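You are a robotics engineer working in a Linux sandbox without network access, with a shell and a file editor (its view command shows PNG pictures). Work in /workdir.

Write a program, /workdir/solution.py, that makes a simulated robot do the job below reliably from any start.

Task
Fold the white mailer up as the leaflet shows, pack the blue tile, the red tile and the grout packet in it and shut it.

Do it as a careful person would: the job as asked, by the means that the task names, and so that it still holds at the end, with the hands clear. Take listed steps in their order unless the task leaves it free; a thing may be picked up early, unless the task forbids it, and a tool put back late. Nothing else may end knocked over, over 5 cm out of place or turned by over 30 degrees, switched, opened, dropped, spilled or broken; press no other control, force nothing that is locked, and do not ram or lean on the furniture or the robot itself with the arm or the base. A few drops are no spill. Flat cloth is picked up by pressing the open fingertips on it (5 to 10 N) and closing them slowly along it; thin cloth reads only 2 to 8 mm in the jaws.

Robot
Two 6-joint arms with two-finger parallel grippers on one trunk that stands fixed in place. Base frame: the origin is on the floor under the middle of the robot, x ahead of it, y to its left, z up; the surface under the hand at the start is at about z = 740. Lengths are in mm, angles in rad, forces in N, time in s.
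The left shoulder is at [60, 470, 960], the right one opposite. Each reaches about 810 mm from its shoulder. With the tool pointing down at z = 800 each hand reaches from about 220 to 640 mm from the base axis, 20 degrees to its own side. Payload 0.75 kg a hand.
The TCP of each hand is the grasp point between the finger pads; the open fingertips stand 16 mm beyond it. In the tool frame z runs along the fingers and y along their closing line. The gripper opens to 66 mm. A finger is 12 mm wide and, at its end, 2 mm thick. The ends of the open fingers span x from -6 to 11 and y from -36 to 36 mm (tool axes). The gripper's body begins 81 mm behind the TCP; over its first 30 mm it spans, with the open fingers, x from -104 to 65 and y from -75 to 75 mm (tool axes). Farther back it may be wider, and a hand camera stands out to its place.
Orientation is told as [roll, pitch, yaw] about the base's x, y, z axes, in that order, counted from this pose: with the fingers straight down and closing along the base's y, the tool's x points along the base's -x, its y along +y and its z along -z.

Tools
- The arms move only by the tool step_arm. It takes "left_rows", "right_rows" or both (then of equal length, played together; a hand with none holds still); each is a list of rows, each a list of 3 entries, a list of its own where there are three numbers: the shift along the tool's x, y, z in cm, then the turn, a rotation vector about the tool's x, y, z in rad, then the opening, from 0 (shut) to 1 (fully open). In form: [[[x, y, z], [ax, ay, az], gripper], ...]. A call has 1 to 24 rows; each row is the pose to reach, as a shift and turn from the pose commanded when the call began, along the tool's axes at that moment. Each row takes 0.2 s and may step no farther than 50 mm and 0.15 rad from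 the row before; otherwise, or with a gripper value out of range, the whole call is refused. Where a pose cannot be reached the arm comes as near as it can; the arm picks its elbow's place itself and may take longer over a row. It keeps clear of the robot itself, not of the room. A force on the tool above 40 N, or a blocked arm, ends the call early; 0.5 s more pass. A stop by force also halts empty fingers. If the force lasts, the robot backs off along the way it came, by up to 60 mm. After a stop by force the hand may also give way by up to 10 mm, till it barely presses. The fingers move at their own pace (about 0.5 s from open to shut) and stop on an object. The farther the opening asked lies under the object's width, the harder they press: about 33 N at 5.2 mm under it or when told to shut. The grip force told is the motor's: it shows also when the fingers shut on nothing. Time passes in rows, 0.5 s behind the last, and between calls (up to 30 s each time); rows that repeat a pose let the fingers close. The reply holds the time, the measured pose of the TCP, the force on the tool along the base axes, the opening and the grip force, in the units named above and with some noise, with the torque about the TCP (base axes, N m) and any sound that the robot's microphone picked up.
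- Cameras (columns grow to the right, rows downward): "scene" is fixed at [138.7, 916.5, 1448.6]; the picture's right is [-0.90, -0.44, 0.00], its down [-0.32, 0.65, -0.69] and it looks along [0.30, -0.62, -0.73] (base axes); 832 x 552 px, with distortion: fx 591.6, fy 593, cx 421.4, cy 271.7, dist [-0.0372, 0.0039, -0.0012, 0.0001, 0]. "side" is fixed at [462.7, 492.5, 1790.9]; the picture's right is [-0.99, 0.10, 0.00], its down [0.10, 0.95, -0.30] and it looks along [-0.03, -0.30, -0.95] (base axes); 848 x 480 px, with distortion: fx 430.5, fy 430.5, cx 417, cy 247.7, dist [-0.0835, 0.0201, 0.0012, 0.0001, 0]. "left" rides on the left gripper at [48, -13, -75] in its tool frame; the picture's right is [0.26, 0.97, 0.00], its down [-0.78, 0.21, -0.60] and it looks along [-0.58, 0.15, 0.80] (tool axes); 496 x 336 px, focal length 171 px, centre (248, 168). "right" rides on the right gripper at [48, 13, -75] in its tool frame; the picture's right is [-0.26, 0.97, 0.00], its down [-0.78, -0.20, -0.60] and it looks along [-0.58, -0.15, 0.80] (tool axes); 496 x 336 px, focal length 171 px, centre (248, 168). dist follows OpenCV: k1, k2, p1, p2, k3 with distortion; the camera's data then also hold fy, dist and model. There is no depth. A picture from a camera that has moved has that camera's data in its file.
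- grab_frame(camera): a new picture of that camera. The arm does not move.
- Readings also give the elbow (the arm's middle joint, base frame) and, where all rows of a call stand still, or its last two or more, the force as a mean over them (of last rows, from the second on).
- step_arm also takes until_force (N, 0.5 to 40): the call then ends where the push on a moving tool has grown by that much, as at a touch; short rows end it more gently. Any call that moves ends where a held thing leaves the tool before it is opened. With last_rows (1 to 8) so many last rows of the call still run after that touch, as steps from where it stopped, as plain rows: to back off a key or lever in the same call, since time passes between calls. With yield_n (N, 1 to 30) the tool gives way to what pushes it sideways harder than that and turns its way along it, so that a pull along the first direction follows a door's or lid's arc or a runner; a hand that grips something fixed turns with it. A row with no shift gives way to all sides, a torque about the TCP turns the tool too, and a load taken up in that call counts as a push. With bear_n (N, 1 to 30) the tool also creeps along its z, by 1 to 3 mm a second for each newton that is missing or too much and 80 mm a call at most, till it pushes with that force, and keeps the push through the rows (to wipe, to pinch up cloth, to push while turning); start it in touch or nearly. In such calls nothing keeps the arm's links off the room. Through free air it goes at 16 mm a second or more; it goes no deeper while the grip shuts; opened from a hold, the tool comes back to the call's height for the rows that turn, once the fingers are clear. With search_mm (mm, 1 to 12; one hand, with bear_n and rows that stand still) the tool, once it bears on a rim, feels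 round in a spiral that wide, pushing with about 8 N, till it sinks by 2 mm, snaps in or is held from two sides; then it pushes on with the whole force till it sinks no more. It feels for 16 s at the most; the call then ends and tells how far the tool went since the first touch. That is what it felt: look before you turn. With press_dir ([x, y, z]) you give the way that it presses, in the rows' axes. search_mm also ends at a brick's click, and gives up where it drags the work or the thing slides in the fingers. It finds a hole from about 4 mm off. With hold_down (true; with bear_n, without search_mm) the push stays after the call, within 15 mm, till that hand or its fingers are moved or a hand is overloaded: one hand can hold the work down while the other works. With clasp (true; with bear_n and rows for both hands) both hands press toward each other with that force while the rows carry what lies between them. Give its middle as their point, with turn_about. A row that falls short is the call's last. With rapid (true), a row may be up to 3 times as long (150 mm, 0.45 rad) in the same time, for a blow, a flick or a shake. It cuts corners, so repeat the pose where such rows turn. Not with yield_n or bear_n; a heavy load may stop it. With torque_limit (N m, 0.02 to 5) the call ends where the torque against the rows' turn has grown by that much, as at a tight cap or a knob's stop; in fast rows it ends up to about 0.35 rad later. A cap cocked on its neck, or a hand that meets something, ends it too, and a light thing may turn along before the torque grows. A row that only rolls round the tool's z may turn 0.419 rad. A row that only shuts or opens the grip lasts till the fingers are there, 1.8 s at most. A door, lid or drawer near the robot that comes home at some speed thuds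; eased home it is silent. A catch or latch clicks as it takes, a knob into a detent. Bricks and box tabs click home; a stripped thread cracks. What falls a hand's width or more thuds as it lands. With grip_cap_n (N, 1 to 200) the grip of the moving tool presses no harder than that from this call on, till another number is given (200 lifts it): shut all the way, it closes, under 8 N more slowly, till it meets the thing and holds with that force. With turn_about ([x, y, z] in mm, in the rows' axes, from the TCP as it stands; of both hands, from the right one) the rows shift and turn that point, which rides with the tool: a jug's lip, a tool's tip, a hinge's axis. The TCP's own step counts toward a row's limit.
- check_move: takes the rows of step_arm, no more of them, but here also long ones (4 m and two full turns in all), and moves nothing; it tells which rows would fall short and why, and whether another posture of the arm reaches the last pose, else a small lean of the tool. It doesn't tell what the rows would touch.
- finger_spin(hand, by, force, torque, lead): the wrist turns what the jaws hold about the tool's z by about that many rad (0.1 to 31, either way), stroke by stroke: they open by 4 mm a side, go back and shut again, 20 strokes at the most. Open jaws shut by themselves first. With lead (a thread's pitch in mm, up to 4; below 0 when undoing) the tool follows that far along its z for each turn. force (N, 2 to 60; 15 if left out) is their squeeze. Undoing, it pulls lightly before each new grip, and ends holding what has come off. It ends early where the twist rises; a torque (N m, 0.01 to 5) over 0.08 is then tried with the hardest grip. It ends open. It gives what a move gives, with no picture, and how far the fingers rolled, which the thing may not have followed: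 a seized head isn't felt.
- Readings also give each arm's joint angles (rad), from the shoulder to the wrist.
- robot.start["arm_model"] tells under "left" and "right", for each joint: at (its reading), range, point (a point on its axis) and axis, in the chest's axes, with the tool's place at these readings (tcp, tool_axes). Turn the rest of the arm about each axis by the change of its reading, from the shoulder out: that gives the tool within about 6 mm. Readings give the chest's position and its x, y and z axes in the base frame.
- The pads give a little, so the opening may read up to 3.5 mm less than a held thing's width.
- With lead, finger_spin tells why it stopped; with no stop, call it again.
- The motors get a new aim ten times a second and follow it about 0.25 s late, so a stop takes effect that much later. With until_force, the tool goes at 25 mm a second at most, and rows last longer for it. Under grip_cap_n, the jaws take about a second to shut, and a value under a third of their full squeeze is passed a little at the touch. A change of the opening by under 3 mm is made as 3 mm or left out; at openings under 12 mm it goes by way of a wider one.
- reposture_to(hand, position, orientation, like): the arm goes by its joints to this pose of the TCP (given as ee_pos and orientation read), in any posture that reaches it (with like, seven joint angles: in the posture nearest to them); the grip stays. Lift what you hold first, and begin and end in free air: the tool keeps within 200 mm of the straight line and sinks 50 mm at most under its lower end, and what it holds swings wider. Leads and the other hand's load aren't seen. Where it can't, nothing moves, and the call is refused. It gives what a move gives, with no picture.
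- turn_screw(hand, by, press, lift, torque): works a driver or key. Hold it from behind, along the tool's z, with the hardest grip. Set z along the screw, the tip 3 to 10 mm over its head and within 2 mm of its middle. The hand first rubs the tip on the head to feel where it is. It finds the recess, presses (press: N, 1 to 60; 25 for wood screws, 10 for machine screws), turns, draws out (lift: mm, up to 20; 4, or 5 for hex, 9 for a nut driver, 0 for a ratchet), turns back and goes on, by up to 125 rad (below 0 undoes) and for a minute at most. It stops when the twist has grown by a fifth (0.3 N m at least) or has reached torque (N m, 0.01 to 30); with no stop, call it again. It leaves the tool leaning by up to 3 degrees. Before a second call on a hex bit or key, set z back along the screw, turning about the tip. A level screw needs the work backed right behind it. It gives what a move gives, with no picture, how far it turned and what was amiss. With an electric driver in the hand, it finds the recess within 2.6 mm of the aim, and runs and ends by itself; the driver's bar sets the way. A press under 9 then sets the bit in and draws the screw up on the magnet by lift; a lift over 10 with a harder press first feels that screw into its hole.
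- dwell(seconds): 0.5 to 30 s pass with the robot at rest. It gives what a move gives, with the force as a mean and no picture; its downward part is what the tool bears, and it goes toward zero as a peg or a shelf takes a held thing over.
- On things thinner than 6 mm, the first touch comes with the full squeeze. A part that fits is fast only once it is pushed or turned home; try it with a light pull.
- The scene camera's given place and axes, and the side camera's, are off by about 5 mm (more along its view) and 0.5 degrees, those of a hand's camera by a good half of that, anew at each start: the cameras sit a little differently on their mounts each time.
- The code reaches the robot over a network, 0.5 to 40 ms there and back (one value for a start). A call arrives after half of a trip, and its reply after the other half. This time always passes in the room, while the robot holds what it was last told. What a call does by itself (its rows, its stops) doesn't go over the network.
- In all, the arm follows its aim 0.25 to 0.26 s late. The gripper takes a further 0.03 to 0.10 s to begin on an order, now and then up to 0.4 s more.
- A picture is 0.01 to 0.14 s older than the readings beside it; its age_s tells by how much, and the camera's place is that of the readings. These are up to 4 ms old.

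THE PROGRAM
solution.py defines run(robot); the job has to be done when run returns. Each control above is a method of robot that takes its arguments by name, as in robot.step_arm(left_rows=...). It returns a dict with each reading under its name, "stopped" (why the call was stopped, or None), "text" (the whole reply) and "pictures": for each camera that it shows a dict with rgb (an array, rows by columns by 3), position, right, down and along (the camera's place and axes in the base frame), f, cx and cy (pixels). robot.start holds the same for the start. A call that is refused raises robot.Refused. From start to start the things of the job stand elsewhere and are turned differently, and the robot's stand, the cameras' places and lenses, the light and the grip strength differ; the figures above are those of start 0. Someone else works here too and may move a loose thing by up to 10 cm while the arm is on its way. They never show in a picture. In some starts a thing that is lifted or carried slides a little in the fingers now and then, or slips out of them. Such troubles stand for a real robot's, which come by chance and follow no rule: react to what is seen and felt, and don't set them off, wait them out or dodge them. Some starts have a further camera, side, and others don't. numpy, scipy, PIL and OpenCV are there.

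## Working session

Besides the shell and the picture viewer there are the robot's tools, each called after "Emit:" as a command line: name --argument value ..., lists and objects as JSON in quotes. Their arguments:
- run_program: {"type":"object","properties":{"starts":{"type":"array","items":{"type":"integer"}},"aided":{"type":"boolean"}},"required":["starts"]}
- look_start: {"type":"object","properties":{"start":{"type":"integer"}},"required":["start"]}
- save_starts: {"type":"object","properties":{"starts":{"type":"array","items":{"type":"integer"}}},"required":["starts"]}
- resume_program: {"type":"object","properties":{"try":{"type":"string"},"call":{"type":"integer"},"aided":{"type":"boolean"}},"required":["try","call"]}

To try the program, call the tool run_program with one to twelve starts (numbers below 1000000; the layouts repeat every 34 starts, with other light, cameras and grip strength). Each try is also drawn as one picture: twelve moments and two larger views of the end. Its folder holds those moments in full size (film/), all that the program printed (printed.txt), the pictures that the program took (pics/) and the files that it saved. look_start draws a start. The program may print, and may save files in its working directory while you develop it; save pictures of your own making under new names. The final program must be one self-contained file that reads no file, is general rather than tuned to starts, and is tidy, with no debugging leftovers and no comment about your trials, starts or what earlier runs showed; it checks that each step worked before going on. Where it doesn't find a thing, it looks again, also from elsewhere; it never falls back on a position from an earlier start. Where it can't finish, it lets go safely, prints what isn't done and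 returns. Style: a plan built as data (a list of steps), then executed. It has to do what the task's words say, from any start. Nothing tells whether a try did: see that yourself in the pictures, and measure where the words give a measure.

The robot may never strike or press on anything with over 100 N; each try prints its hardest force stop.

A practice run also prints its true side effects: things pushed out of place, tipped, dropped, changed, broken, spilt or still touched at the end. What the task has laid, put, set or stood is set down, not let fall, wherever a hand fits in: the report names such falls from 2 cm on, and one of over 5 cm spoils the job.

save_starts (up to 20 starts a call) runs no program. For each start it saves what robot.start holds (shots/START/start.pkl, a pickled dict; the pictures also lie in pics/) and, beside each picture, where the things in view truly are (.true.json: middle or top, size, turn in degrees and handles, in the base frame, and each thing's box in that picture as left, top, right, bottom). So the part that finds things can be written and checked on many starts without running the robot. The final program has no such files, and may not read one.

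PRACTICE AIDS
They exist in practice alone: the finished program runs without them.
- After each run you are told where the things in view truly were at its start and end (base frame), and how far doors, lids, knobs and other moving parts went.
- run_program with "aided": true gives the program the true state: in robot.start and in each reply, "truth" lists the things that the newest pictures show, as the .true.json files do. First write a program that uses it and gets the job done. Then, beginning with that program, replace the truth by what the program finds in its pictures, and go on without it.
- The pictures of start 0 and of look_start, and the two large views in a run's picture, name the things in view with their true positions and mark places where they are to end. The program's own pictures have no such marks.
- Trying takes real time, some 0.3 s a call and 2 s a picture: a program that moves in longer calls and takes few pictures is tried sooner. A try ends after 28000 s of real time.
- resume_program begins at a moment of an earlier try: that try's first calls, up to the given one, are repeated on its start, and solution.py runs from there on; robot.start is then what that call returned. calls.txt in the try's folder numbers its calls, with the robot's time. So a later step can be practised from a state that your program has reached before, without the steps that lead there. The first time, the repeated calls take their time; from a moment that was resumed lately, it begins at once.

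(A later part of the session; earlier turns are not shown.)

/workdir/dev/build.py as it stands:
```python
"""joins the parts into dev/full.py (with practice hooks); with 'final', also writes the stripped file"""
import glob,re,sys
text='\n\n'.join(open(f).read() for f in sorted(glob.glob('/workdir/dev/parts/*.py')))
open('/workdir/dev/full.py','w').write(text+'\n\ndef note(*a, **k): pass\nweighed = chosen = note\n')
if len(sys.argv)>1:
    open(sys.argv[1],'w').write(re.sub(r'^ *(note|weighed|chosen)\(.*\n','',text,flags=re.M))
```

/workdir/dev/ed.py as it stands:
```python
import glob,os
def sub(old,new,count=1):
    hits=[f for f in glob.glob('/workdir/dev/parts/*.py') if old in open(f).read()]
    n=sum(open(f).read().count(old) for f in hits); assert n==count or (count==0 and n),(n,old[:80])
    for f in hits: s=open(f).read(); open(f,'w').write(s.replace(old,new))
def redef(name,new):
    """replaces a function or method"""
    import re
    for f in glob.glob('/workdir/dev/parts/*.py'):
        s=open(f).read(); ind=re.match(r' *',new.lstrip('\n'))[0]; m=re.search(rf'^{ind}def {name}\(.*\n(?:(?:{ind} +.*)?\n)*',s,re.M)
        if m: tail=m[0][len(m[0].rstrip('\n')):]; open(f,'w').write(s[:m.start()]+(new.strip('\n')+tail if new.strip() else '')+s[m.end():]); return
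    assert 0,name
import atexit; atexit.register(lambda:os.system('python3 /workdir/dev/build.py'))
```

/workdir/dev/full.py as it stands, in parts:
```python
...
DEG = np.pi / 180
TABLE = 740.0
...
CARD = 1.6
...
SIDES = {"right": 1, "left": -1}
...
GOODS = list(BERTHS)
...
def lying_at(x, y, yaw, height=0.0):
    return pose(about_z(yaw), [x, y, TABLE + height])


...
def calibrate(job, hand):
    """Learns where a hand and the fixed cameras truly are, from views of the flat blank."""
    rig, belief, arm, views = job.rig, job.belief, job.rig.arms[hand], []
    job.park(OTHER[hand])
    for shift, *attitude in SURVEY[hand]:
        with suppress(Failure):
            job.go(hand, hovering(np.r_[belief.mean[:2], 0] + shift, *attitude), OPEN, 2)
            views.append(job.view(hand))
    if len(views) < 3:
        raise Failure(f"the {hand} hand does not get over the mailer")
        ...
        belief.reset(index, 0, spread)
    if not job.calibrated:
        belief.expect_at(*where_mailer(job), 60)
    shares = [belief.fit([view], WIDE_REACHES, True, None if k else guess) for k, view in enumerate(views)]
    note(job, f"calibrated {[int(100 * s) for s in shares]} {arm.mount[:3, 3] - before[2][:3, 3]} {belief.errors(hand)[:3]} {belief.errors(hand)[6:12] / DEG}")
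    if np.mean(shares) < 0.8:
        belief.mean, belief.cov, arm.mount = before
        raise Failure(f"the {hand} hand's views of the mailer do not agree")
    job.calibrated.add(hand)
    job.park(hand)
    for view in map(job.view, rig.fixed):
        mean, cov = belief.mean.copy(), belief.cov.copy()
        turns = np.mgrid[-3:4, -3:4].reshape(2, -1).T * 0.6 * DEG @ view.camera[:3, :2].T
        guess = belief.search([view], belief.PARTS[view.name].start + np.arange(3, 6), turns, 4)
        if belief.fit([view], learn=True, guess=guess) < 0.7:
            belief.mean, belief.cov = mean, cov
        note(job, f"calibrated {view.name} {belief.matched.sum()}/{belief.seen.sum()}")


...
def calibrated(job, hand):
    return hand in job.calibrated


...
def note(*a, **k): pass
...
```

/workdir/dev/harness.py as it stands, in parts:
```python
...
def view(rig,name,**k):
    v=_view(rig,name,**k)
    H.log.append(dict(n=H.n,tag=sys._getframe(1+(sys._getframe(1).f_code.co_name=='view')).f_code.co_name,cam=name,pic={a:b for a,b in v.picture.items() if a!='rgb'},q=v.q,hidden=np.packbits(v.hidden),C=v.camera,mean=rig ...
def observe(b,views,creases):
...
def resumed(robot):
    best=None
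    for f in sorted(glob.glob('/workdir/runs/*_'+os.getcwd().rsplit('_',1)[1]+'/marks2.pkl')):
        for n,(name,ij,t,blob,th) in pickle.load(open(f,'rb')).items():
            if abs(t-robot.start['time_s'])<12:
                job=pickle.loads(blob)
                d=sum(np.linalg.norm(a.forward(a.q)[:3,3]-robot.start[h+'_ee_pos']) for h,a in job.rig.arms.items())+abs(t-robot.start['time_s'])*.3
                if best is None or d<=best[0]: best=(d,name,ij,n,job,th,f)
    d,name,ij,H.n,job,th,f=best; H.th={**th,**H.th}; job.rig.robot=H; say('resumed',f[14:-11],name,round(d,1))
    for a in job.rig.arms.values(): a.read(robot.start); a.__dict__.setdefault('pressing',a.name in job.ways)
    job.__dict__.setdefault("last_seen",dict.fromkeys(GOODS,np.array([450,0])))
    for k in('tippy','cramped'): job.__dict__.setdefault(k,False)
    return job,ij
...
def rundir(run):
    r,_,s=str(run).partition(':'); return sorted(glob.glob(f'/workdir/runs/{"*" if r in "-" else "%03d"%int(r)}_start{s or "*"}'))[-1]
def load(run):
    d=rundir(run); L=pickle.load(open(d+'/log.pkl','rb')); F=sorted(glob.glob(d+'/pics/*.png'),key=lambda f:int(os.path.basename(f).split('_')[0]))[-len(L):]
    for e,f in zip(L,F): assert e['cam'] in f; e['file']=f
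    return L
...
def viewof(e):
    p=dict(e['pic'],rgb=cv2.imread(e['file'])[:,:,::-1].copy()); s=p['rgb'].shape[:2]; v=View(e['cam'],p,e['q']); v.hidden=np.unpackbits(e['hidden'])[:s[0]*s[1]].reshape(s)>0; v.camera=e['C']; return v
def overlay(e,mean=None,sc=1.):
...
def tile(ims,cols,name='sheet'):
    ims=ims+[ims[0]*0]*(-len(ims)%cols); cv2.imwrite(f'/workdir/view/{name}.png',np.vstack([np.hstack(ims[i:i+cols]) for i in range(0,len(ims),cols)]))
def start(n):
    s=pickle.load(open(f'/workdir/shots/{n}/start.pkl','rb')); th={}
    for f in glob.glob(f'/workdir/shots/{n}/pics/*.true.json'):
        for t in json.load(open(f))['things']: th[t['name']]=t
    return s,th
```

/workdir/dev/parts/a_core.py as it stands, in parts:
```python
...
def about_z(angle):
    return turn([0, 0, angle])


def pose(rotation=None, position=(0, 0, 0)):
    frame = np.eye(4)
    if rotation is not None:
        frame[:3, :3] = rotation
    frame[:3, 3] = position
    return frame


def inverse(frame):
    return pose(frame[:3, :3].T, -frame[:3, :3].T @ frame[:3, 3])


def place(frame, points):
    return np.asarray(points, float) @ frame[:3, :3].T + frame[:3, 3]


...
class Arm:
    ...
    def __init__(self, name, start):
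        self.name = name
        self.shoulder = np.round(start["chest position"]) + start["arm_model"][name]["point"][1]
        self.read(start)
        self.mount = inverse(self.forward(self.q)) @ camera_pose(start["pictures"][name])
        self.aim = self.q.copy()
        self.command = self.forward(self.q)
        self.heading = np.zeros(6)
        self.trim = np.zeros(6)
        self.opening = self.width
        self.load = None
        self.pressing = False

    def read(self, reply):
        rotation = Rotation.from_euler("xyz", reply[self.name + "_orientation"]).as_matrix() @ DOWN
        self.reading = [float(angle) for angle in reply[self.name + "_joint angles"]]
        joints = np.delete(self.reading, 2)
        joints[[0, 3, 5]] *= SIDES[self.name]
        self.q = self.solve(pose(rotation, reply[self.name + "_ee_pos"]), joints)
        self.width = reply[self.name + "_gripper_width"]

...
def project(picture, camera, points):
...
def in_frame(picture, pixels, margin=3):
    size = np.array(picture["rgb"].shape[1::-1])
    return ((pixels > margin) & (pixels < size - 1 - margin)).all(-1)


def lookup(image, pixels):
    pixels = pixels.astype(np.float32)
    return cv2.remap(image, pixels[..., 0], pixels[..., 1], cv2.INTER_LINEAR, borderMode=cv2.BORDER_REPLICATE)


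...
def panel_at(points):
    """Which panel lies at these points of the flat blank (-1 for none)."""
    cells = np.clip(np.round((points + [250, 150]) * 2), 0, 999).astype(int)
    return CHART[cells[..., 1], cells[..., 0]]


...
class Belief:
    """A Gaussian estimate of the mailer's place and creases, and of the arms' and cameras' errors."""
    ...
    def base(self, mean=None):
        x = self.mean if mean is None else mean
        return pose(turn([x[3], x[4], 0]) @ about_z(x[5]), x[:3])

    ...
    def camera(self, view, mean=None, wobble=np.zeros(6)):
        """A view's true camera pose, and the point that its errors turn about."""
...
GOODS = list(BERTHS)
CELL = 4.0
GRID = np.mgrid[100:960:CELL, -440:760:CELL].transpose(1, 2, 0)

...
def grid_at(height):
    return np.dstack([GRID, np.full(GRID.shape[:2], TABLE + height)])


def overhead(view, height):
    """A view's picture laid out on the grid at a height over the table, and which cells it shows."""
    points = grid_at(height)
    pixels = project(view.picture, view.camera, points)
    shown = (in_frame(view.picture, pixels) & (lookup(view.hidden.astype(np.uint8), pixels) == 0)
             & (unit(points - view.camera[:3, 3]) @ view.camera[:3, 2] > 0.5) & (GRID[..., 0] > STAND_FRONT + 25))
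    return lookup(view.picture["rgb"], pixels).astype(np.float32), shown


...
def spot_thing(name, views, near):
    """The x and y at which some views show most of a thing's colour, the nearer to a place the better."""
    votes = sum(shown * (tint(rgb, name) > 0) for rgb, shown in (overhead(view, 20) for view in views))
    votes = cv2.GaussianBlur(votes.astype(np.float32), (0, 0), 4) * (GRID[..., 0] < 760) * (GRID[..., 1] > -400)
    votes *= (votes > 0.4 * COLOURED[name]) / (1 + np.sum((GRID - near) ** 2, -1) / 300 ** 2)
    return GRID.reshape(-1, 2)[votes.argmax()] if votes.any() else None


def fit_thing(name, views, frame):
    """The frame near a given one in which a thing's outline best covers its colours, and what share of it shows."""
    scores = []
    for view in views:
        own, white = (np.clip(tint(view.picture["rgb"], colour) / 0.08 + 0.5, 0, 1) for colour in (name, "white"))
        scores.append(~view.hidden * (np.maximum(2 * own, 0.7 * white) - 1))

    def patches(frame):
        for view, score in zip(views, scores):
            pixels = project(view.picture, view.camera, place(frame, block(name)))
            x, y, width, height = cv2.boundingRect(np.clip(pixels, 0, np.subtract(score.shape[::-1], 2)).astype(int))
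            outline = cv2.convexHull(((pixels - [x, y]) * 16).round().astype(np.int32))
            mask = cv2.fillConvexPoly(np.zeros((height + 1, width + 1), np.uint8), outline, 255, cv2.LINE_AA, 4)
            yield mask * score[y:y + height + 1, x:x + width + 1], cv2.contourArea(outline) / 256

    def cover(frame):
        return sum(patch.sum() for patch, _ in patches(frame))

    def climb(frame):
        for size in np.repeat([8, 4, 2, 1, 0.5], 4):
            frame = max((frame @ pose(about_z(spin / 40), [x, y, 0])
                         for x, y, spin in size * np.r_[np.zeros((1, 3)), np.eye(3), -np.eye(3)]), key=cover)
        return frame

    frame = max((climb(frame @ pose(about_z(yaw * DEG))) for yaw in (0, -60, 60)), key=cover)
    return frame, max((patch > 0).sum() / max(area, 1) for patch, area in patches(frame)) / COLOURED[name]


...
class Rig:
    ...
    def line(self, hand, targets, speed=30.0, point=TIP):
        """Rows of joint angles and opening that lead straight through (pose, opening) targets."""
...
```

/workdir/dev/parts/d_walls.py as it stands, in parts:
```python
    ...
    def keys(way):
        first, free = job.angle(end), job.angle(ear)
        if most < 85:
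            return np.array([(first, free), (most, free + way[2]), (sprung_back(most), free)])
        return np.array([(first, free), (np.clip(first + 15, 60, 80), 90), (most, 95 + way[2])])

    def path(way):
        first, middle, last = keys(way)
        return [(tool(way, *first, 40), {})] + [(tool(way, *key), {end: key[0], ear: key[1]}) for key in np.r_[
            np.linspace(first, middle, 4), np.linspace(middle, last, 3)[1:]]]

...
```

Emit:
save_starts --starts '[6000,6001,6002,6003,6004,6005,6006,6007,6008,6009,6010,6011,6012,6013,6014,6015,6016,6017,6018,6019]'

```text
shots/6000: start.pkl, pics/000_scene.true.json, pics/000_right.true.json, pics/000_left.true.json, pics/000_side.true.json
shots/6001: start.pkl, pics/000_scene.true.json, pics/000_right.true.json, pics/000_left.true.json, pics/000_side.true.json
shots/6002: start.pkl, pics/000_scene.true.json, pics/000_right.true.json, pics/000_left.true.json, pics/000_side.true.json
shots/6003: start.pkl, pics/000_scene.true.json, pics/000_right.true.json, pics/000_left.true.json, pics/000_side.true.json
shots/6004: start.pkl, pics/000_scene.true.json, pics/000_right.true.json, pics/000_left.true.json, pics/000_side.true.json
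shots/6005: start.pkl, pics/000_scene.true.json, pics/000_right.true.json, pics/000_left.true.json, pics/000_side.true.json
shots/6006: start.pkl, pics/000_scene.true.json, pics/000_right.true.json, pics/000_left.true.json, pics/000_side.true.json
shots/6007: start.pkl, pics/000_scene.true.json, pics/000_right.true.json, pics/000_left.true.json, pics/000_side.true.json
shots/6008: start.pkl, pics/000_scene.true.json, pics/000_right.true.json, pics/000_left.true.json, pics/000_side.true.json
shots/6009: start.pkl, pics/000_scene.true.json, pics/000_right.true.json, pics/000_left.true.json, pics/000_side.true.json
shots/6010: start.pkl, pics/000_scene.true.json, pics/000_right.true.json, pics/000_left.true.json, pics/000_side.true.json
shots/6011: start.pkl, pics/000_scene.true.json, pics/000_right.true.json, pics/000_left.true.json, pics/000_side.true.json
shots/6012: start.pkl, pics/000_scene.true.json, pics/000_right.true.json, pics/000_left.true.json, pics/000_side.true.json
shots/6013: start.pkl, pics/000_scene.true.json, pics/000_right.true.json, pics/000_left.true.json, pics/000_side.true.json
shots/6014: start.pkl, pics/000_scene.true.json, pics/000_right.true.json, pics/000_left.true.json, pics/000_side.true.json
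shots/6015: start.pkl, pics/000_scene.true.json, pics/000_right.true.json, pics/000_left.true.json, pics/000_side.true.json
shots/6016: start.pkl, pics/000_scene.true.json, pics/000_right.true.json, pics/000_left.true.json, pics/000_side.true.json
shots/6017: start.pkl, pics/000_scene.true.json, pics/000_right.true.json, pics/000_left.true.json, pics/000_side.true.json
shots/6018: start.pkl, pics/000_scene.true.json, pics/000_right.true.json, pics/000_left.true.json, pics/000_side.true.json
shots/6019: start.pkl, pics/000_scene.true.json, pics/000_right.true.json, pics/000_left.true.json, pics/000_side.true.json
```

```bash
cd /workdir/dev; cat > t1.py <<'E'
from harness import *
L=load('82:5101')
print(Counter(e['tag'] for e in L))
e=L[12]; print(e['th']['red tile'], e['th'].keys())
E
python3 t1.py; ls -d ../runs/07[2-9]* ../runs/08* | wc -l
```

```text
Counter({'look': 126, 'find_things': 18, 'calibrate': 16, 'pick_up': 7, 'slid_by': 6, 'tipped': 5, 'set_down': 5, 'find_blank': 3, 'under': 3, 'most': 3, 'survey': 2, 'pressed': 2, 'rolled': 2, 'squeezed': 2, 'rocked': 2, 'seated': 2, 'taken': 2, 'grip': 1, 'in': 1, 'tilted': 1, 'ears': 1, 'over': 1, 'astride': 1, 'part': 1, 'folded': 1, 'lowered': 1})
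{'name': 'red tile', 'centre': [525.0, -48.0, 757.0], 'size': [100.0, 50.0, 16.0], 'yaw': -127.0, 'tilt': 0, 'foot_top_z': [749.0, 765.0]} dict_keys(['white mailer', 'blue tile', 'white mailer inside', 'red tile', 'grout packet', 'sample board'])
63
```

```bash
cd /workdir/dev; cat > t1.py <<'E'
from harness import *
ims=[]
for n in list(range(6000,6020))+list(range(0,34)):
    s,th=start(n)
    for cam in ('scene',):
        p=s['pictures'][cam]; C=pose(np.array([p['right'],p['down'],p['along']]).T,p['position'])
        t=th.get('sample board')
        if t is None: continue
        px=project(p,C,np.array([t['centre']],float))[0].astype(int)
        im=cv2.copyMakeBorder(p['rgb'][:,:,::-1],100,100,100,100,0)[px[1]+100-55:px[1]+100+55,px[0]+100-80:px[0]+100+80].copy()
        if im.shape[:2]!=(110,160): continue
        cv2.putText(im,str(n),(2,10),0,.35,(0,255,0)); ims.append(im)
tile(ims,9)
E
python3 t1.py
```

```text
(no output)
```

View /workdir/view/sheet.png

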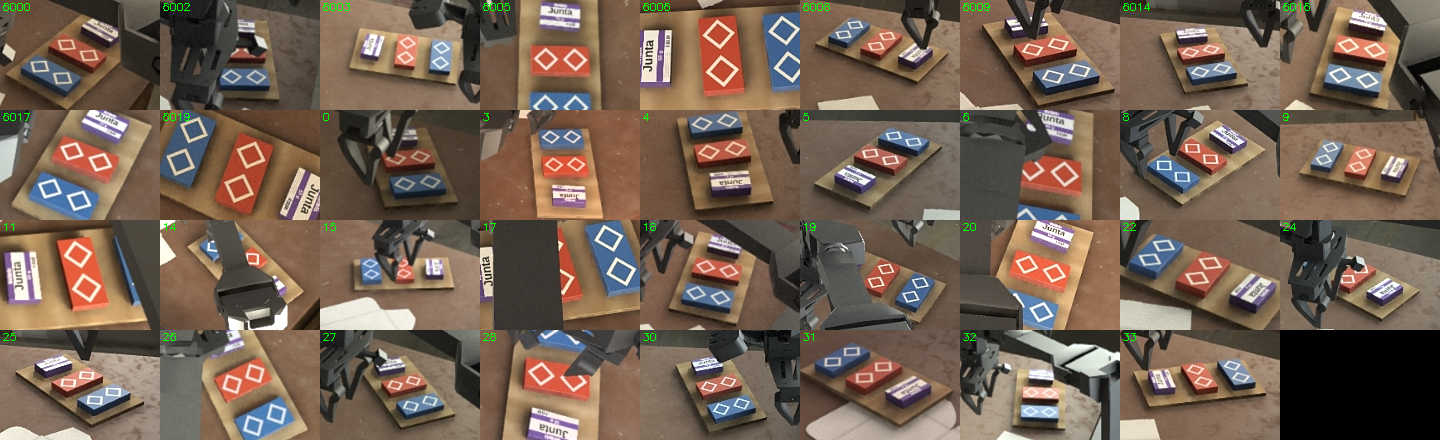

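```bash
cd /workdir/dev; grep -n "class View" -A32 parts/a_core.py | head -70; grep -n "def view" -A22 parts/a_core.py; grep -n "def panel_at" -A10 parts/a_core.py; grep -n "def hull_mask" -A14 parts/a_core.py
```

```text
521:class View:
522-    """A picture, with the joint angles of the arm that took it and what the robot hides in it."""
523-
524-    def __init__(self, name, picture, q):
525-        self.name, self.picture, self.q = name, picture, q
526-        self.camera = self.hidden = None
527-        self.grey = cv2.GaussianBlur(picture["rgb"][:, :, 1:].mean(2).astype(np.float32), (0, 0), 0.6)
528-
529-
530-class Belief:
531-    """A Gaussian estimate of the mailer's place and creases, and of the arms' and cameras' errors."""
532-
533-    PARTS = {"left": slice(22, 46), "right": slice(46, 70), "scene": slice(70, 76), "side": slice(76, 82)}
534-    DRIFT = np.r_[2.5, 2.5, 0.4, np.multiply([0.2, 0.2, 0.8] + [0.1 if "rim" in name else 1 for name in CREASES], DEG)]
535-
536-    def __init__(self, arms):
537-        self.arms = arms
538-        self.mean = np.zeros(82)
539-        self.mean[2] = TABLE
540-        fixed_camera = np.r_[[6] * 3, [0.6 * DEG] * 3]
541-        self.cov = np.diag(np.r_[[0.02] * 3, [1e-4] * 19, ARM_SPREAD, ARM_SPREAD, fixed_camera, fixed_camera] ** 2)
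542-        self.seen = self.matched = np.zeros(len(NAMES))
543-
544-    def base(self, mean=None):
545-        x = self.mean if mean is None else mean
546-        return pose(turn([x[3], x[4], 0]) @ about_z(x[5]), x[:3])
547-
548-    def angles(self, mean=None):
549-        return dict(zip(CREASES, (self.mean if mean is None else mean)[6:22] / DEG))
550-
551-    def panels(self, mean=None):
552-        return unfold(self.base(mean), self.angles(mean))
553-
877:    def view(self, name, load=True):
878-        """A new picture, in which the robot and (unless told otherwise) what it carries are marked as hiding."""
879-        picture = self.robot.grab_frame(camera=name)["pictures"][name]
880-        view = View(name, picture, self.arms[name].q.copy() if name in self.arms else None)
881-        view.camera = self.belief.camera(view)[0]
882-        solids = [CUBE * [25, 100, 30] + [STAND_FRONT - 35, y, STAND_TOP - 40] for y in range(-300, 701, 200)]
883-        for hand, arm in self.arms.items():
884-            fingers, body = self.solids(hand)
885-            solids += fingers if hand == name else fingers + body
886-            if load and arm.load is not None:
887-                solids.append(place(self.tool(hand) @ arm.load[0], (CUBE + [0, 0, 1]) / 2 * arm.load[1]))
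888-        view.hidden = hull_mask(picture, view.camera, solids, 5)
889-        return view
890-
891-    def line(self, hand, targets, speed=30.0, point=TIP):
892-        """Rows of joint angles and opening that lead straight through (pose, opening) targets."""
893-        arm, errors = self.arms[hand], self.belief.errors(hand)
894-        rows, start, q, opening = [], self.aimed(hand), arm.aim, arm.opening
895-        for target, wanted in targets:
896-            opening = opening if wanted is None else wanted
897-            count = max(np.linalg.norm(place(target, point) - place(start, point)) / speed,
898-                        angle_between(start, target) / min(0.13, speed / 60), 0.5)
899-            for share in np.linspace(0, 1, int(np.ceil(count)) + 1)[1:]:
414:def panel_at(points):
415-    """Which panel lies at these points of the flat blank (-1 for none)."""
416-    cells = np.clip(np.round((points + [250, 150]) * 2), 0, 999).astype(int)
417-    return CHART[cells[..., 1], cells[..., 0]]
418-
419-
420-CUT, FOLD, SLOT, SLOT_END = range(4)
421-
422-
423-def mark_blank():
424-    """Points along the blank's edges: their panel, place, tangent, outward direction and sort."""
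269:def hull_mask(picture, camera, solids, grow):
270-    """The pixels that a set of convex solids cover."""
271-    mask = np.zeros(picture["rgb"].shape[:2], np.uint8)
272-    for corners in solids:
273-        if ((corners - camera[:3, 3]) @ camera[:3, 2]).min() > 1:
274-            cv2.fillConvexPoly(mask, cv2.convexHull(project(picture, camera, corners).round().astype(np.int32)), 1)
275-    return cv2.dilate(mask, cv2.getStructuringElement(cv2.MORPH_ELLIPSE, (2 * grow + 1,) * 2)) > 0
276-
277-
278-FALLING, STEP, GROOVE = range(3)
279-# How far from an expected edge, in pixels, a fit looks in one round after another.
280-REACHES, WIDE_REACHES = (10, 7, 5, 3.5, 2.5, 2.5), (24, 16, 12, 8, 6, 4, 3, 2.5)
281-
282-
283-def edge_strength(grey, pixels, normals, kinds, reach):
```

```bash
cd /workdir/dev; cat > v_white.py <<'E'
"""per run and camera: the blank's chroma as seen in the calibration views; sight events -> /workdir/dev/sights.pkl"""
from harness import *
def white_of(v,mean):
    b=Belief(None); rgb,shown=overhead(v,CARD)
    on=cv2.erode((panel_at(place(inverse(b.base(mean)),grid_at(0))[...,:2])>=0).astype(np.uint8),np.ones((5,5)))>0
    p=rgb[shown&on]
    if len(p)<50: return None
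    l=np.log(p+10); c=l[:,[0,2]]-l[:,[1]]; ok=p.max(1)<250
    return np.median(c,0),np.median(c[ok],0) if ok.sum()>30 else c[0]*np.nan,ok.mean()
out={}
np.set_printoptions(precision=2)
for d in sorted(glob.glob('/workdir/runs/07[2-9]*')+glob.glob('/workdir/runs/0[89]*')):
    if not os.path.exists(d+'/log.pkl'): continue
    run=d.split('/')[-1].replace('_start',':')
    try: L=load(run)
    except Exception as x: print(run,'?',x); continue
    W={}
    for e in L:
        if e['tag']=='calibrate':
            w=white_of(viewof(e),e['mean'])
            if w: W.setdefault(e['cam'],[]).append(w)
    if not W: continue
    ev=[]
    for e in L:
        if e['tag'] in('find_things','pick_up','set_down','slid_by'):
            if e['cam'] in SIDES: ev.append([])
            ev[-1].append(e)
    wh={c:np.nanmedian([w[1] for w in ws],0) for c,ws in W.items()}
    out[run]=(wh,ev)
    print(run,' '.join(f'{c[:2]}{wh[c]}{np.mean([w[2] for w in W[c]]):.1f}' for c in wh),len(ev))
pickle.dump(out,open('sights.pkl','wb'))
E
python3 v_white.py
```

```text
072:10 le[ 0.05 -0.07]0.0 sc[ 0.03 -0.09]0.1 si[ 0.04 -0.08]0.0 ri[ 0.02 -0.09]0.7 17
072:2 le[ 0.03 -0.08]1.0 sc[ 0.06 -0.1 ]1.0 si[ 0.03 -0.07]1.0 ri[ 0.02 -0.07]1.0 22
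072:3 le[ 0.04 -0.09]1.0 sc[ 0.14 -0.15]1.0 si[ 0.02 -0.07]1.0 ri[ 0.02 -0.06]1.0 1
072:4 le[-0.02 -0.09]1.0 sc[ 0.08 -0.14]1.0 si[ 0.07 -0.15]0.4 ri[ 0.04 -0.12]1.0 23
072:6 le[-0.01 -0.06]1.0 sc[ 0.01 -0.08]1.0 si[ 0.02 -0.08]0.3 ri[ 0.05 -0.1 ]1.0 33
072:7 le[ 0.02 -0.08]1.0 sc[ 0.01 -0.08]0.9 si[ 0.01 -0.07]1.0 ri[ 0.04 -0.12]0.7 22
072:8 le[ 0.01 -0.08]1.0 sc[-0.01 -0.07]1.0 si[ 0.02 -0.08]1.0 ri[ 0.   -0.06]1.0 26
072:9 le[ 0.05 -0.11]1.0 sc[ 0.05 -0.12]0.5 si[ 0.05 -0.1 ]0.1 ri[ 0.05 -0.11]1.0 40
073:0 le[ 0.02 -0.12]1.0 sc[ 0.02 -0.13]1.0 si[ 0.02 -0.11]0.9 ri[ 0.04 -0.13]1.0 23
073:11 le[ 0.01 -0.09]0.9 sc[ 0.06 -0.14]0.7 si[ 0.   -0.09]0.1 ri[ 0.07 -0.1 ]0.9 19
073:12 le[ 0.  -0.1]0.9 sc[ 0.06 -0.15]1.0 si[ 0.03 -0.09]0.5 ri[-0.   -0.12]1.0 13
073:13 le[ 0.04 -0.12]1.0 sc[ 0.05 -0.1 ]1.0 si[ 0.03 -0.11]1.0 ri[ 0.03 -0.08]1.0 22
073:14 le[ 0.06 -0.12]0.9 sc[ 0.03 -0.1 ]0.2 si[ 0.03 -0.09]0.3 ri[ 0.05 -0.15]1.0 22
073:15 le[ 0.03 -0.09]1.0 sc[ 0.01 -0.06]1.0 si[ 0.05 -0.1 ]1.0 ri[ 0.   -0.07]1.0 4
073:16 le[ 0.05 -0.08]1.0 sc[ 0.05 -0.07]1.0 si[ 0.04 -0.08]1.0 ri[ 0.02 -0.06]1.0 20
073:17 le[ 0.05 -0.1 ]1.0 sc[ 0.06 -0.12]1.0 si[ 0.03 -0.09]0.8 ri[ 0.05 -0.1 ]1.0 19
076:1023 le[ 0.04 -0.12]0.7 sc[-0.03 -0.06]1.0 si[ 0.05 -0.09]0.3 ri[ 0.02 -0.1 ]1.0 22
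076:1029 le[ 0.06 -0.15]1.0 sc[ 0.05 -0.14]1.0 si[ 0.08 -0.15]0.1 ri[-0.02 -0.09]0.9 26
076:1035 le[-0.07 -0.03]1.0 sc[-0.02 -0.03]1.0 si[-0.02 -0.03]1.0 ri[-0.03 -0.03]1.0 19
076:1038 le[ 0.11 -0.13]1.0 sc[ 0.05 -0.13]1.0 si[ 0.04 -0.11]0.7 ri[ 0.05 -0.12]1.0 20
076:1039 le[ 0.07 -0.12]1.0 sc[ 0.08 -0.15]1.0 si[ 0.06 -0.06]0.8 ri[ 0.05 -0.12]1.0 24
076:1042 le[-0.07 -0.02]1.0 sc[ 0.03 -0.09]1.0 si[ 0.04 -0.07]0.4 ri[ 0.07 -0.1 ]1.0 17
076:1043 le[ 0.03 -0.1 ]1.0 sc[ 0.03 -0.09]1.0 si[ 0.11 -0.14]0.7 ri[ 0.05 -0.11]1.0 22
076:1044 le[ 0.06 -0.08]0.9 sc[ 0.08 -0.09]1.0 si[ 0.01 -0.05]1.0 ri[ 0.07 -0.1 ]0.8 19
080:3061 le[ 0.02 -0.09]1.0 sc[ 0.06 -0.12]0.5 si[ 0.03 -0.11]1.0 ri[ 0.05 -0.11]1.0 1
080:3062 le[ 0.04 -0.11]1.0 sc[ 0.04 -0.12]1.0 si[ 0.01 -0.1 ]0.3 ri[ 0.05 -0.13]1.0 1
080:3064 le[ 0.03 -0.1 ]1.0 sc[-0.01 -0.08]1.0 si[ 0.02 -0.09]0.9 ri[ 0.04 -0.13]1.0 1
080:3065 le[ 0.04 -0.08]1.0 sc[ 0.06 -0.09]1.0 si[ 0.03 -0.09]1.0 ri[ 0.05 -0.09]1.0 23
080:3090 le[ 0.02 -0.07]1.0 sc[ 0.02 -0.06]1.0 si[ 0.   -0.07]1.0 ri[ 0.03 -0.07]1.0 1
080:3091 le[ 0.02 -0.09]1.0 sc[ 0.01 -0.06]1.0 si[ 0.05 -0.1 ]1.0 ri[-0.01 -0.01]1.0 1
080:3093 le[ 0.04 -0.1 ]0.9 sc[ 0.05 -0.1 ]0.5 si[ 0.06 -0.12]0.3 ri[ 0.05 -0.11]0.7 24
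081:3061 le[ 0.02 -0.09]1.0 sc[ 0.06 -0.12]0.5 si[ 0.03 -0.11]1.0 ri[ 0.05 -0.11]1.0 1
081:3062 le[ 0.04 -0.11]1.0 sc[ 0.04 -0.12]1.0 si[ 0.01 -0.1 ]0.3 ri[ 0.05 -0.13]1.0 1
081:4095 le[ 0.03 -0.08]0.9 sc[ 0.02 -0.09]0.3 si[-0.03 -0.06]0.8 ri[-0.01 -0.08]1.0 21
081:4096 le[-0.01 -0.05]1.0 sc[ 0.03 -0.06]1.0 si[-0.02 -0.06]0.7 ri[ 0.01 -0.08]0.9 20
081:4100 le[ 0.09 -0.16]1.0 sc[ 0.   -0.06]0.8 si[ 0.03 -0.12]1.0 ri[ 0.08 -0.13]1.0 25
081:4106 le[-0.06 -0.05]1.0 sc[ 0.03 -0.09]1.0 si[-0.02 -0.05]1.0 ri[ 0.02 -0.1 ]1.0 20
081:4110 le[ 0.03 -0.07]1.0 sc[ 0.05 -0.08]1.0 si[ 0.02 -0.08]1.0 ri[ 0.02 -0.07]1.0 22
081:4111 le[ 0.04 -0.1 ]1.0 sc[ 0.05 -0.1 ]1.0 si[ 0.05 -0.1 ]1.0 ri[ 0.04 -0.09]1.0 26
081:4112 le[ 0.05 -0.12]0.8 sc[ 0.07 -0.14]1.0 si[ 0.08 -0.13]0.1 ri[ 0.06 -0.12]0.9 19
082:3061 le[ 0.02 -0.09]1.0 sc[ 0.06 -0.12]0.5 si[ 0.03 -0.11]1.0 ri[ 0.05 -0.11]1.0 27
082:3062 le[ 0.04 -0.11]1.0 sc[ 0.04 -0.12]1.0 si[ 0.01 -0.1 ]0.3 ri[ 0.05 -0.13]1.0 22
082:5101 le[ 0.   -0.09]1.0 sc[ 0.04 -0.1 ]0.2 si[ 0.03 -0.08]1.0 ri[ 0.   -0.07]1.0 24
082:5102 le[ 0.03 -0.07]1.0 sc[ 0.05 -0.04]1.0 si[ 0.02 -0.04]1.0 ri[ 0.04 -0.07]1.0 21
082:5103 le[ 0.05 -0.12]0.9 sc[ 0.01 -0.09]0.9 si[ 0.01 -0.11]0.4 ri[ 0.03 -0.1 ]1.0 23
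082:5104 le[ 0.   -0.06]1.0 sc[-0.04 -0.05]1.0 si[ 0.02 -0.06]1.0 ri[ 0.03 -0.07]1.0 15
082:5105 le[ 0.11 -0.13]1.0 sc[ 0.04 -0.08]0.7 si[ 0.03 -0.08]1.0 ri[ 0.05 -0.09]1.0 26
082:5106 le[ 0.06 -0.16]1.0 sc[ 0.09 -0.16]1.0 si[ 0.08 -0.14]0.5 ri[ 0.04 -0.13]0.8 26
082:5107 le[ 0.08 -0.15]0.2 sc[ 0.06 -0.14]0.2 si[ 0.04 -0.12]0.9 20
082:5108 le[ 0.08 -0.08]1.0 sc[ 0.04 -0.07]1.0 si[ 0.07 -0.11]0.1 ri[ 0.06 -0.09]1.0 25
```

```bash
cd /workdir/dev; cat > t1.py <<'E'
from harness import *
D=pickle.load(open('sights.pkl','rb'))
def fr(t): return pose(about_z(t['yaw']*DEG),[*t['centre'][:2],t['foot_top_z'][0]])
pts={'blue tile':[[x,y,16] for x,y in ((0,17),(0,-17),(23,0),(-23,0),(43,18),(43,-18),(-43,18),(-43,-18),(0,12),(0,-12))]}
pts['red tile']=pts['blue tile']
R=[]
for run,(wh,ev) in D.items():
    for es in ev[:8]:
        for e in es:
            if e['cam'] not in wh or e['tag'] not in('find_things','pick_up'): continue
            v=viewof(e); l=np.log(cv2.GaussianBlur(v.picture['rgb'].astype(np.float32),(0,0),.8)+10); c=l[...,[0,2]]-l[...,[1]]
            def at(P):
                px=project(v.picture,v.camera,np.array(P,float)); ok=in_frame(v.picture,px)&(lookup(v.hidden.astype(np.uint8),px)==0)
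                return lookup(c,px)[ok],lookup(l[...,1].copy(),px)[ok],ok.mean()
            for n in GOODS:
                if n not in e['th'] or e['th'][n]['foot_top_z'][0]>752: continue
                P=place(fr(e['th'][n]),np.array(pts.get(n) or [[x,y,18] for x in range(-30,31,6) for y in range(-21,22,2)],float))
                x,g,sh=at(P)
                if sh<1: continue
                if n=='grout packet': k=np.argsort(-x.sum(1))[:len(x)//4]; x,g=x[k],g[k]
                R.append((n,run,e['cam'],np.median(x,0),wh[e['cam']],np.median(g)))
            t=e['th'].get('red tile')
            if t and t['foot_top_z'][0]==749:
                for n,P in(('board',[[x,y,0] for x in(-60,60) for y in range(-40,41,10)]),('table',[[x,y,-9] for x in(-100,100) for y in range(-60,61,10)])):
                    x,g,sh=at(place(fr(t),np.array(P,float)))
                    if sh>.6: R.append((n,run,e['cam'],np.median(x,0),wh[e['cam']],np.median(g)))
pickle.dump(R,open('/tmp/R.pkl','wb'))
col={'blue tile':(255,80,0),'red tile':(0,0,255),'grout packet':(255,0,255),'board':(0,200,200),'table':(0,120,0)}
ims=[]
for bal in (0,1):
    im=np.full((720,720,3),255,np.uint8); f=lambda p:(int(300+p[0]*400),int(360-p[1]*500))
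    for k in np.arange(-1,1.1,.1):
        cv2.line(im,f((k,-1)),f((k,1)),(0,0,0) if abs(k)<.01 else (220,)*3); cv2.line(im,f((-1,k)),f((1.2,k)),(0,0,0) if abs(k)<.01 else (220,)*3)
    for n,run,cam,x,w,g in R: cv2.circle(im,f(x-bal*w),2,col[n],-1)
    ims.append(im)
tile(ims,2)
E
python3 t1.py
```

```text
Traceback (most recent call last):
  File "/workdir/dev/t1.py", line 18, in <module>
    x,g,sh=at(P)
           ~~^^^
  File "/workdir/dev/t1.py", line 14, in at
    return lookup(c,px)[ok],lookup(l[...,1].copy(),px)[ok],ok.mean()
           ~~~~~~~~~~~~^^^^
IndexError: boolean index did not match indexed array along axis 1; size of axis is 1 but size of corresponding boolean axis is 10
```

View /workdir/view/sheet.png

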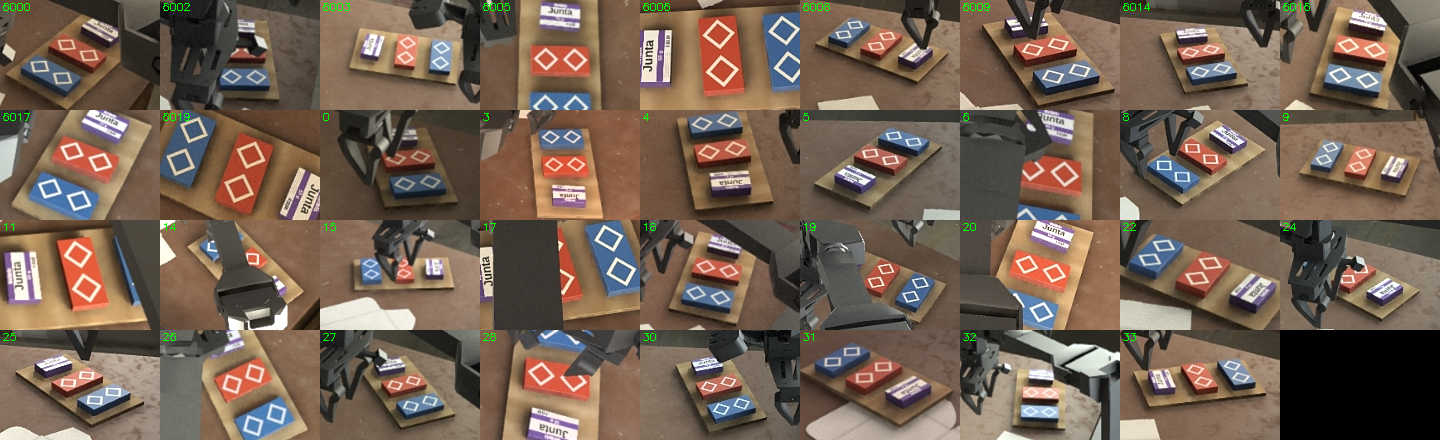

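```bash
cd /workdir/dev; sed -i 's/px=project(v.picture,v.camera,np.array(P,float));/px=project(v.picture,v.camera,np.array(P,float)[None]);/' t1.py; python3 t1.py
```

```text
(no output)
```

View /workdir/view/sheet.png

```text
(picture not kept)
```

```bash
cd /workdir/dev; cp -r parts parts_082; cp full.py /tmp/full_old.py; grep -n "class Rig" -A16 parts/a_core.py; grep -n "tint(" parts/*; cat > e1.py <<'E'
from ed import *
redef('tint','''def colour_cast(views, base):
    """The log levels of red, green and blue, less that of green, in which some views show the flat blank."""
    blank = cv2.erode((panel_at(place(inverse(base), grid_at(0))[..., :2]) >= 0).astype(np.uint8), np.ones((5, 5))) > 0
    level = np.log(10 + np.concatenate([rgb[shown & blank & (rgb.max(2) < 250)]
                                        for rgb, shown in (overhead(view, CARD) for view in views)]))
    return np.median(level - level[:, [1]], 0) if len(level) > 30 else CREAM


def tint(view, name):
    """Above zero where a view has the colour of a thing, or that of the card."""
    level = np.log(cv2.GaussianBlur(view.picture["rgb"].astype(np.float32), (0, 0), 0.8) + 10) - view.cast
    red, blue = level[..., 0] - level[..., 1], level[..., 2] - level[..., 1]
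    return np.minimum(*{"blue tile": (blue - red - 0.25, -0.05 - red), "red tile": (red + blue - 0.19, 0.08 - blue),
                        "grout packet": (blue + red / 2 - 0.17, red),
                        "white": (0.17 - abs(red) - abs(blue - 0.04), level[..., 1] - 4.6)}[name])
''')
sub('''def overhead(view, height):
    """A view's picture laid out on the grid at a height over the table, and which cells it shows."""''','''def overhead(view, height, image=None):
    """A view's picture (or an image of its size) laid out on the grid at some height, and which cells it shows."""''')
sub('''    return lookup(view.picture["rgb"], pixels).astype(np.float32), shown''','''    return lookup(view.picture["rgb"] if image is None else image, pixels).astype(np.float32), shown''')
sub('''sum(shown * (tint(rgb, name) > 0) for rgb, shown in (overhead(view, 20) for view in views))''','''sum(shown * (own > 0) for own, shown in (overhead(view, 20, tint(view, name)) for view in views))''')
sub('''tint(view.picture["rgb"], colour)''','tint(view, colour)')
sub('''CELL = 4.0
''','''CREAM = np.float32([0.03, 0, -0.09])
CELL = 4.0
''')
sub('''    """A picture, with the joint angles of the arm that took it and what the robot hides in it."""''','''    """A picture, with the joint angles of the arm that took it, its colour cast and what the robot hides in it."""''')
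sub('self.camera = self.hidden = None','self.camera = self.cast = self.hidden = None')
sub('''        view.camera = self.belief.camera(view)[0]
        solids''','''        view.camera, view.cast = self.belief.camera(view)[0], self.casts.get(name, CREAM)
        solids''')
sub('''    job.calibrated.add(hand)
''','''    job.calibrated.add(hand)
    rig.casts[hand] = colour_cast(views, belief.base())
''')
sub('''        note(job, f"calibrated {view.name}''','''        rig.casts[view.name] = colour_cast([view], belief.base())
        note(job, f"calibrated {view.name}''')
sub('''"""Learns where a hand and the fixed cameras truly are, from views of the flat blank."""''','''"""Learns from views of the flat blank where a hand and the fixed cameras truly are, and how they show white."""''')
E
PYTHONPATH=. python3 e1.py
```

```text
796:class Rig:
797-    """The robot, moved by where its fingertips truly are."""
798-
799-    def __init__(self, robot):
800-        self.robot = robot
801-        self.arms = {name: Arm(name, robot.start) for name in ("left", "right")}
802-        self.fixed = [name for name in ("scene", "side") if name in robot.start["pictures"]]
803-        self.belief = Belief(self.arms)
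804-        self.clicks = 0
805-        for hand in self.arms:
806-            self.anchor(hand)
807-
808-    def order(self, control, **arguments):
809-        try:
810-            reply = control(**arguments)
811-        except self.robot.Refused as refusal:
812-            raise Failure(str(refusal)) from refusal
parts/a_core.py:732:def tint(rgb, name):
parts/a_core.py:743:    votes = sum(shown * (tint(rgb, name) > 0) for rgb, shown in (overhead(view, 20) for view in views))
parts/a_core.py:753:        own, white = (np.clip(tint(view.picture["rgb"], colour) / 0.08 + 0.5, 0, 1) for colour in (name, "white"))
```

```bash
cd /workdir/dev; cat > e1.py <<'E'
from ed import *
sub('''        self.clicks = 0
        for hand''','''        self.casts = dict.fromkeys((*self.arms, *self.fixed), CREAM)
        self.clicks = 0
        for hand''')
sub('self.casts.get(name, CREAM)','self.casts[name]')
sub('if len(level) > 30 else CREAM','if len(level) > 30 else views[0].cast')
E
PYTHONPATH=. python3 e1.py
python3 - <<'E'
s=open('harness.py').read()
s=s.replace("v.camera=e['C']; return v","v.camera=e['C']; v.cast=e.get('cast',CREAM); return v").replace("C=v.camera,mean","C=v.camera,cast=v.cast,mean").replace("""    job.__dict__.setdefault("last_seen\"""","""    job.rig.__dict__.setdefault('casts',dict.fromkeys(job.cameras,CREAM))
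    job.__dict__.setdefault("last_seen\"""")
open('harness.py','w').write(s)
E
cat > v_sight.py <<'E'
"""v_sight.py old|new : all logged sightings through spot_thing/fit_thing -> /tmp/sight_WHICH.pkl"""
from harness import *
which=sys.argv[1]
if which=='old': sys.path.insert(0,'/tmp'); import full_old as M
else: M=full
D=pickle.load(open('sights.pkl','rb')); R={}
for run,(wh,ev) in D.items():
    if len(sys.argv)>2 and run not in sys.argv[2:]: continue
    txt=open(rundir(run)+'/log.txt').read().split('\n')
    for es in ev[:26]:
        e=es[-1]
        if e['tag']=='slid_by': continue
        vs=[viewof(x) for x in es]
        for v in vs:
            if v.name in wh and np.isfinite(wh[v.name]).all(): v.cast=np.float32([wh[v.name][0],0,wh[v.name][1]])
        asked=[n for n in GOODS if any(l.startswith(f'{e["n"]} sight') and n[:3] in l for l in txt)]
        if e['tag']=='find_things': asked=[n for n in GOODS if n in asked or n in e['th'] and e['th'][n]['foot_top_z'][0]==749]
        for n in asked:
            t=e['th'].get(n)
            if not t or t['tilt']>5: continue
            spot=M.spot_thing(n,vs,np.array([450,0]) if es is ev[0] else np.array(t['centre'][:2]))
            if spot is None: R[run,e['n'],e['tag'],n]=(0,0,0); continue
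            f,sh=M.fit_thing(n,vs,lying_at(*spot,0,t['foot_top_z'][0]-TABLE))
            R[run,e['n'],e['tag'],n]=(sh,np.linalg.norm(f[:2,3]-t['centre'][:2]),abs((np.arctan2(f[1,0],f[0,0])/DEG-t['yaw']+90)%180-90))
pickle.dump(R,open(f'/tmp/sight_{which}.pkl','wb'))
for tag in('find_things','pick_up','set_down'):
    for n in GOODS:
        a=np.array([v for k,v in R.items() if k[2:]==(tag,n)]).reshape(-1,3); ok=a[:,0]>.6
        if ok.any(): print(which,tag,n[:4],len(a),'missed',(~ok).sum(),'share',np.percentile(a[:,0]*100,[2,10,50]).round(),'err',np.percentile(a[ok,1],[50,90,100]),'yaw',np.percentile(a[ok,2],[50,90,100]))
E
(time python3 v_sight.py old > /tmp/o.txt) 2>&1 | grep real & python3 v_sight.py new > /tmp/n.txt; wait; cat /tmp/o.txt /tmp/n.txt
```

```text
real	2m23.706s
old find_things blue 148 missed 27 share [ 0. 23. 84.] err [4.3 7.5 9.7] yaw [0.8 1.9 8.8]
old find_things red  199 missed 11 share [20. 71. 90.] err [ 4.   6.8 10.7] yaw [ 1.   3.3 14.1]
old find_things grou 246 missed 24 share [ 53.  63. 109.] err [ 3.9  7.8 10.1] yaw [ 1.5  6.8 15.6]
old pick_up blue 86 missed 0 share [88. 91. 97.] err [ 3.2  5.9 15.7] yaw [0.3 0.8 1.1]
old pick_up red  80 missed 1 share [ 80.  96. 100.] err [3.6 6.1 9. ] yaw [0.3 0.8 1.1]
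old pick_up grou 71 missed 2 share [ 43.  89. 105.] err [ 3.5  6.4 16.8] yaw [ 0.4  0.8 81. ]
old set_down blue 69 missed 0 share [87. 93. 98.] err [3.5 6.  7.6] yaw [0.3 0.7 1.5]
old set_down red  71 missed 2 share [ 50.  95. 102.] err [3.9 5.4 8. ] yaw [0.3 0.8 1.1]
old set_down grou 61 missed 2 share [ 40.  89. 103.] err [3.5 5.4 7.7] yaw [0.3 0.9 3.5]
new find_things blue 148 missed 5 share [ 45.  86. 103.] err [4.7 7.9 8.9] yaw [0.8 2.4 4.8]
new find_things red  199 missed 10 share [ 32.  94. 112.] err [3.7 6.5 9.1] yaw [ 0.7  2.6 11.3]
new find_things grou 246 missed 2 share [ 85. 116. 145.] err [  4.6  80.5 369.5] yaw [ 1.3  6.2 89.4]
new pick_up blue 86 missed 0 share [ 90. 100. 102.] err [ 3.2  5.7 15.7] yaw [0.4 0.8 1.1]
new pick_up red  80 missed 1 share [ 84. 102. 106.] err [3.7 6.2 9. ] yaw [0.3 0.7 1.1]
new pick_up grou 71 missed 0 share [103. 107. 121.] err [3.4 5.7 8.5] yaw [ 0.3  0.8 10.4]
new set_down blue 69 missed 0 share [ 94. 100. 102.] err [3.5 5.8 7.6] yaw [0.2 0.7 1.4]
new set_down red  71 missed 0 share [ 80. 105. 109.] err [3.8 5.5 7.7] yaw [0.3 0.8 1.1]
new set_down grou 61 missed 0 share [107. 114. 155.] err [22.2 34.  37.3] yaw [ 0.6 29.8 35.2]
```

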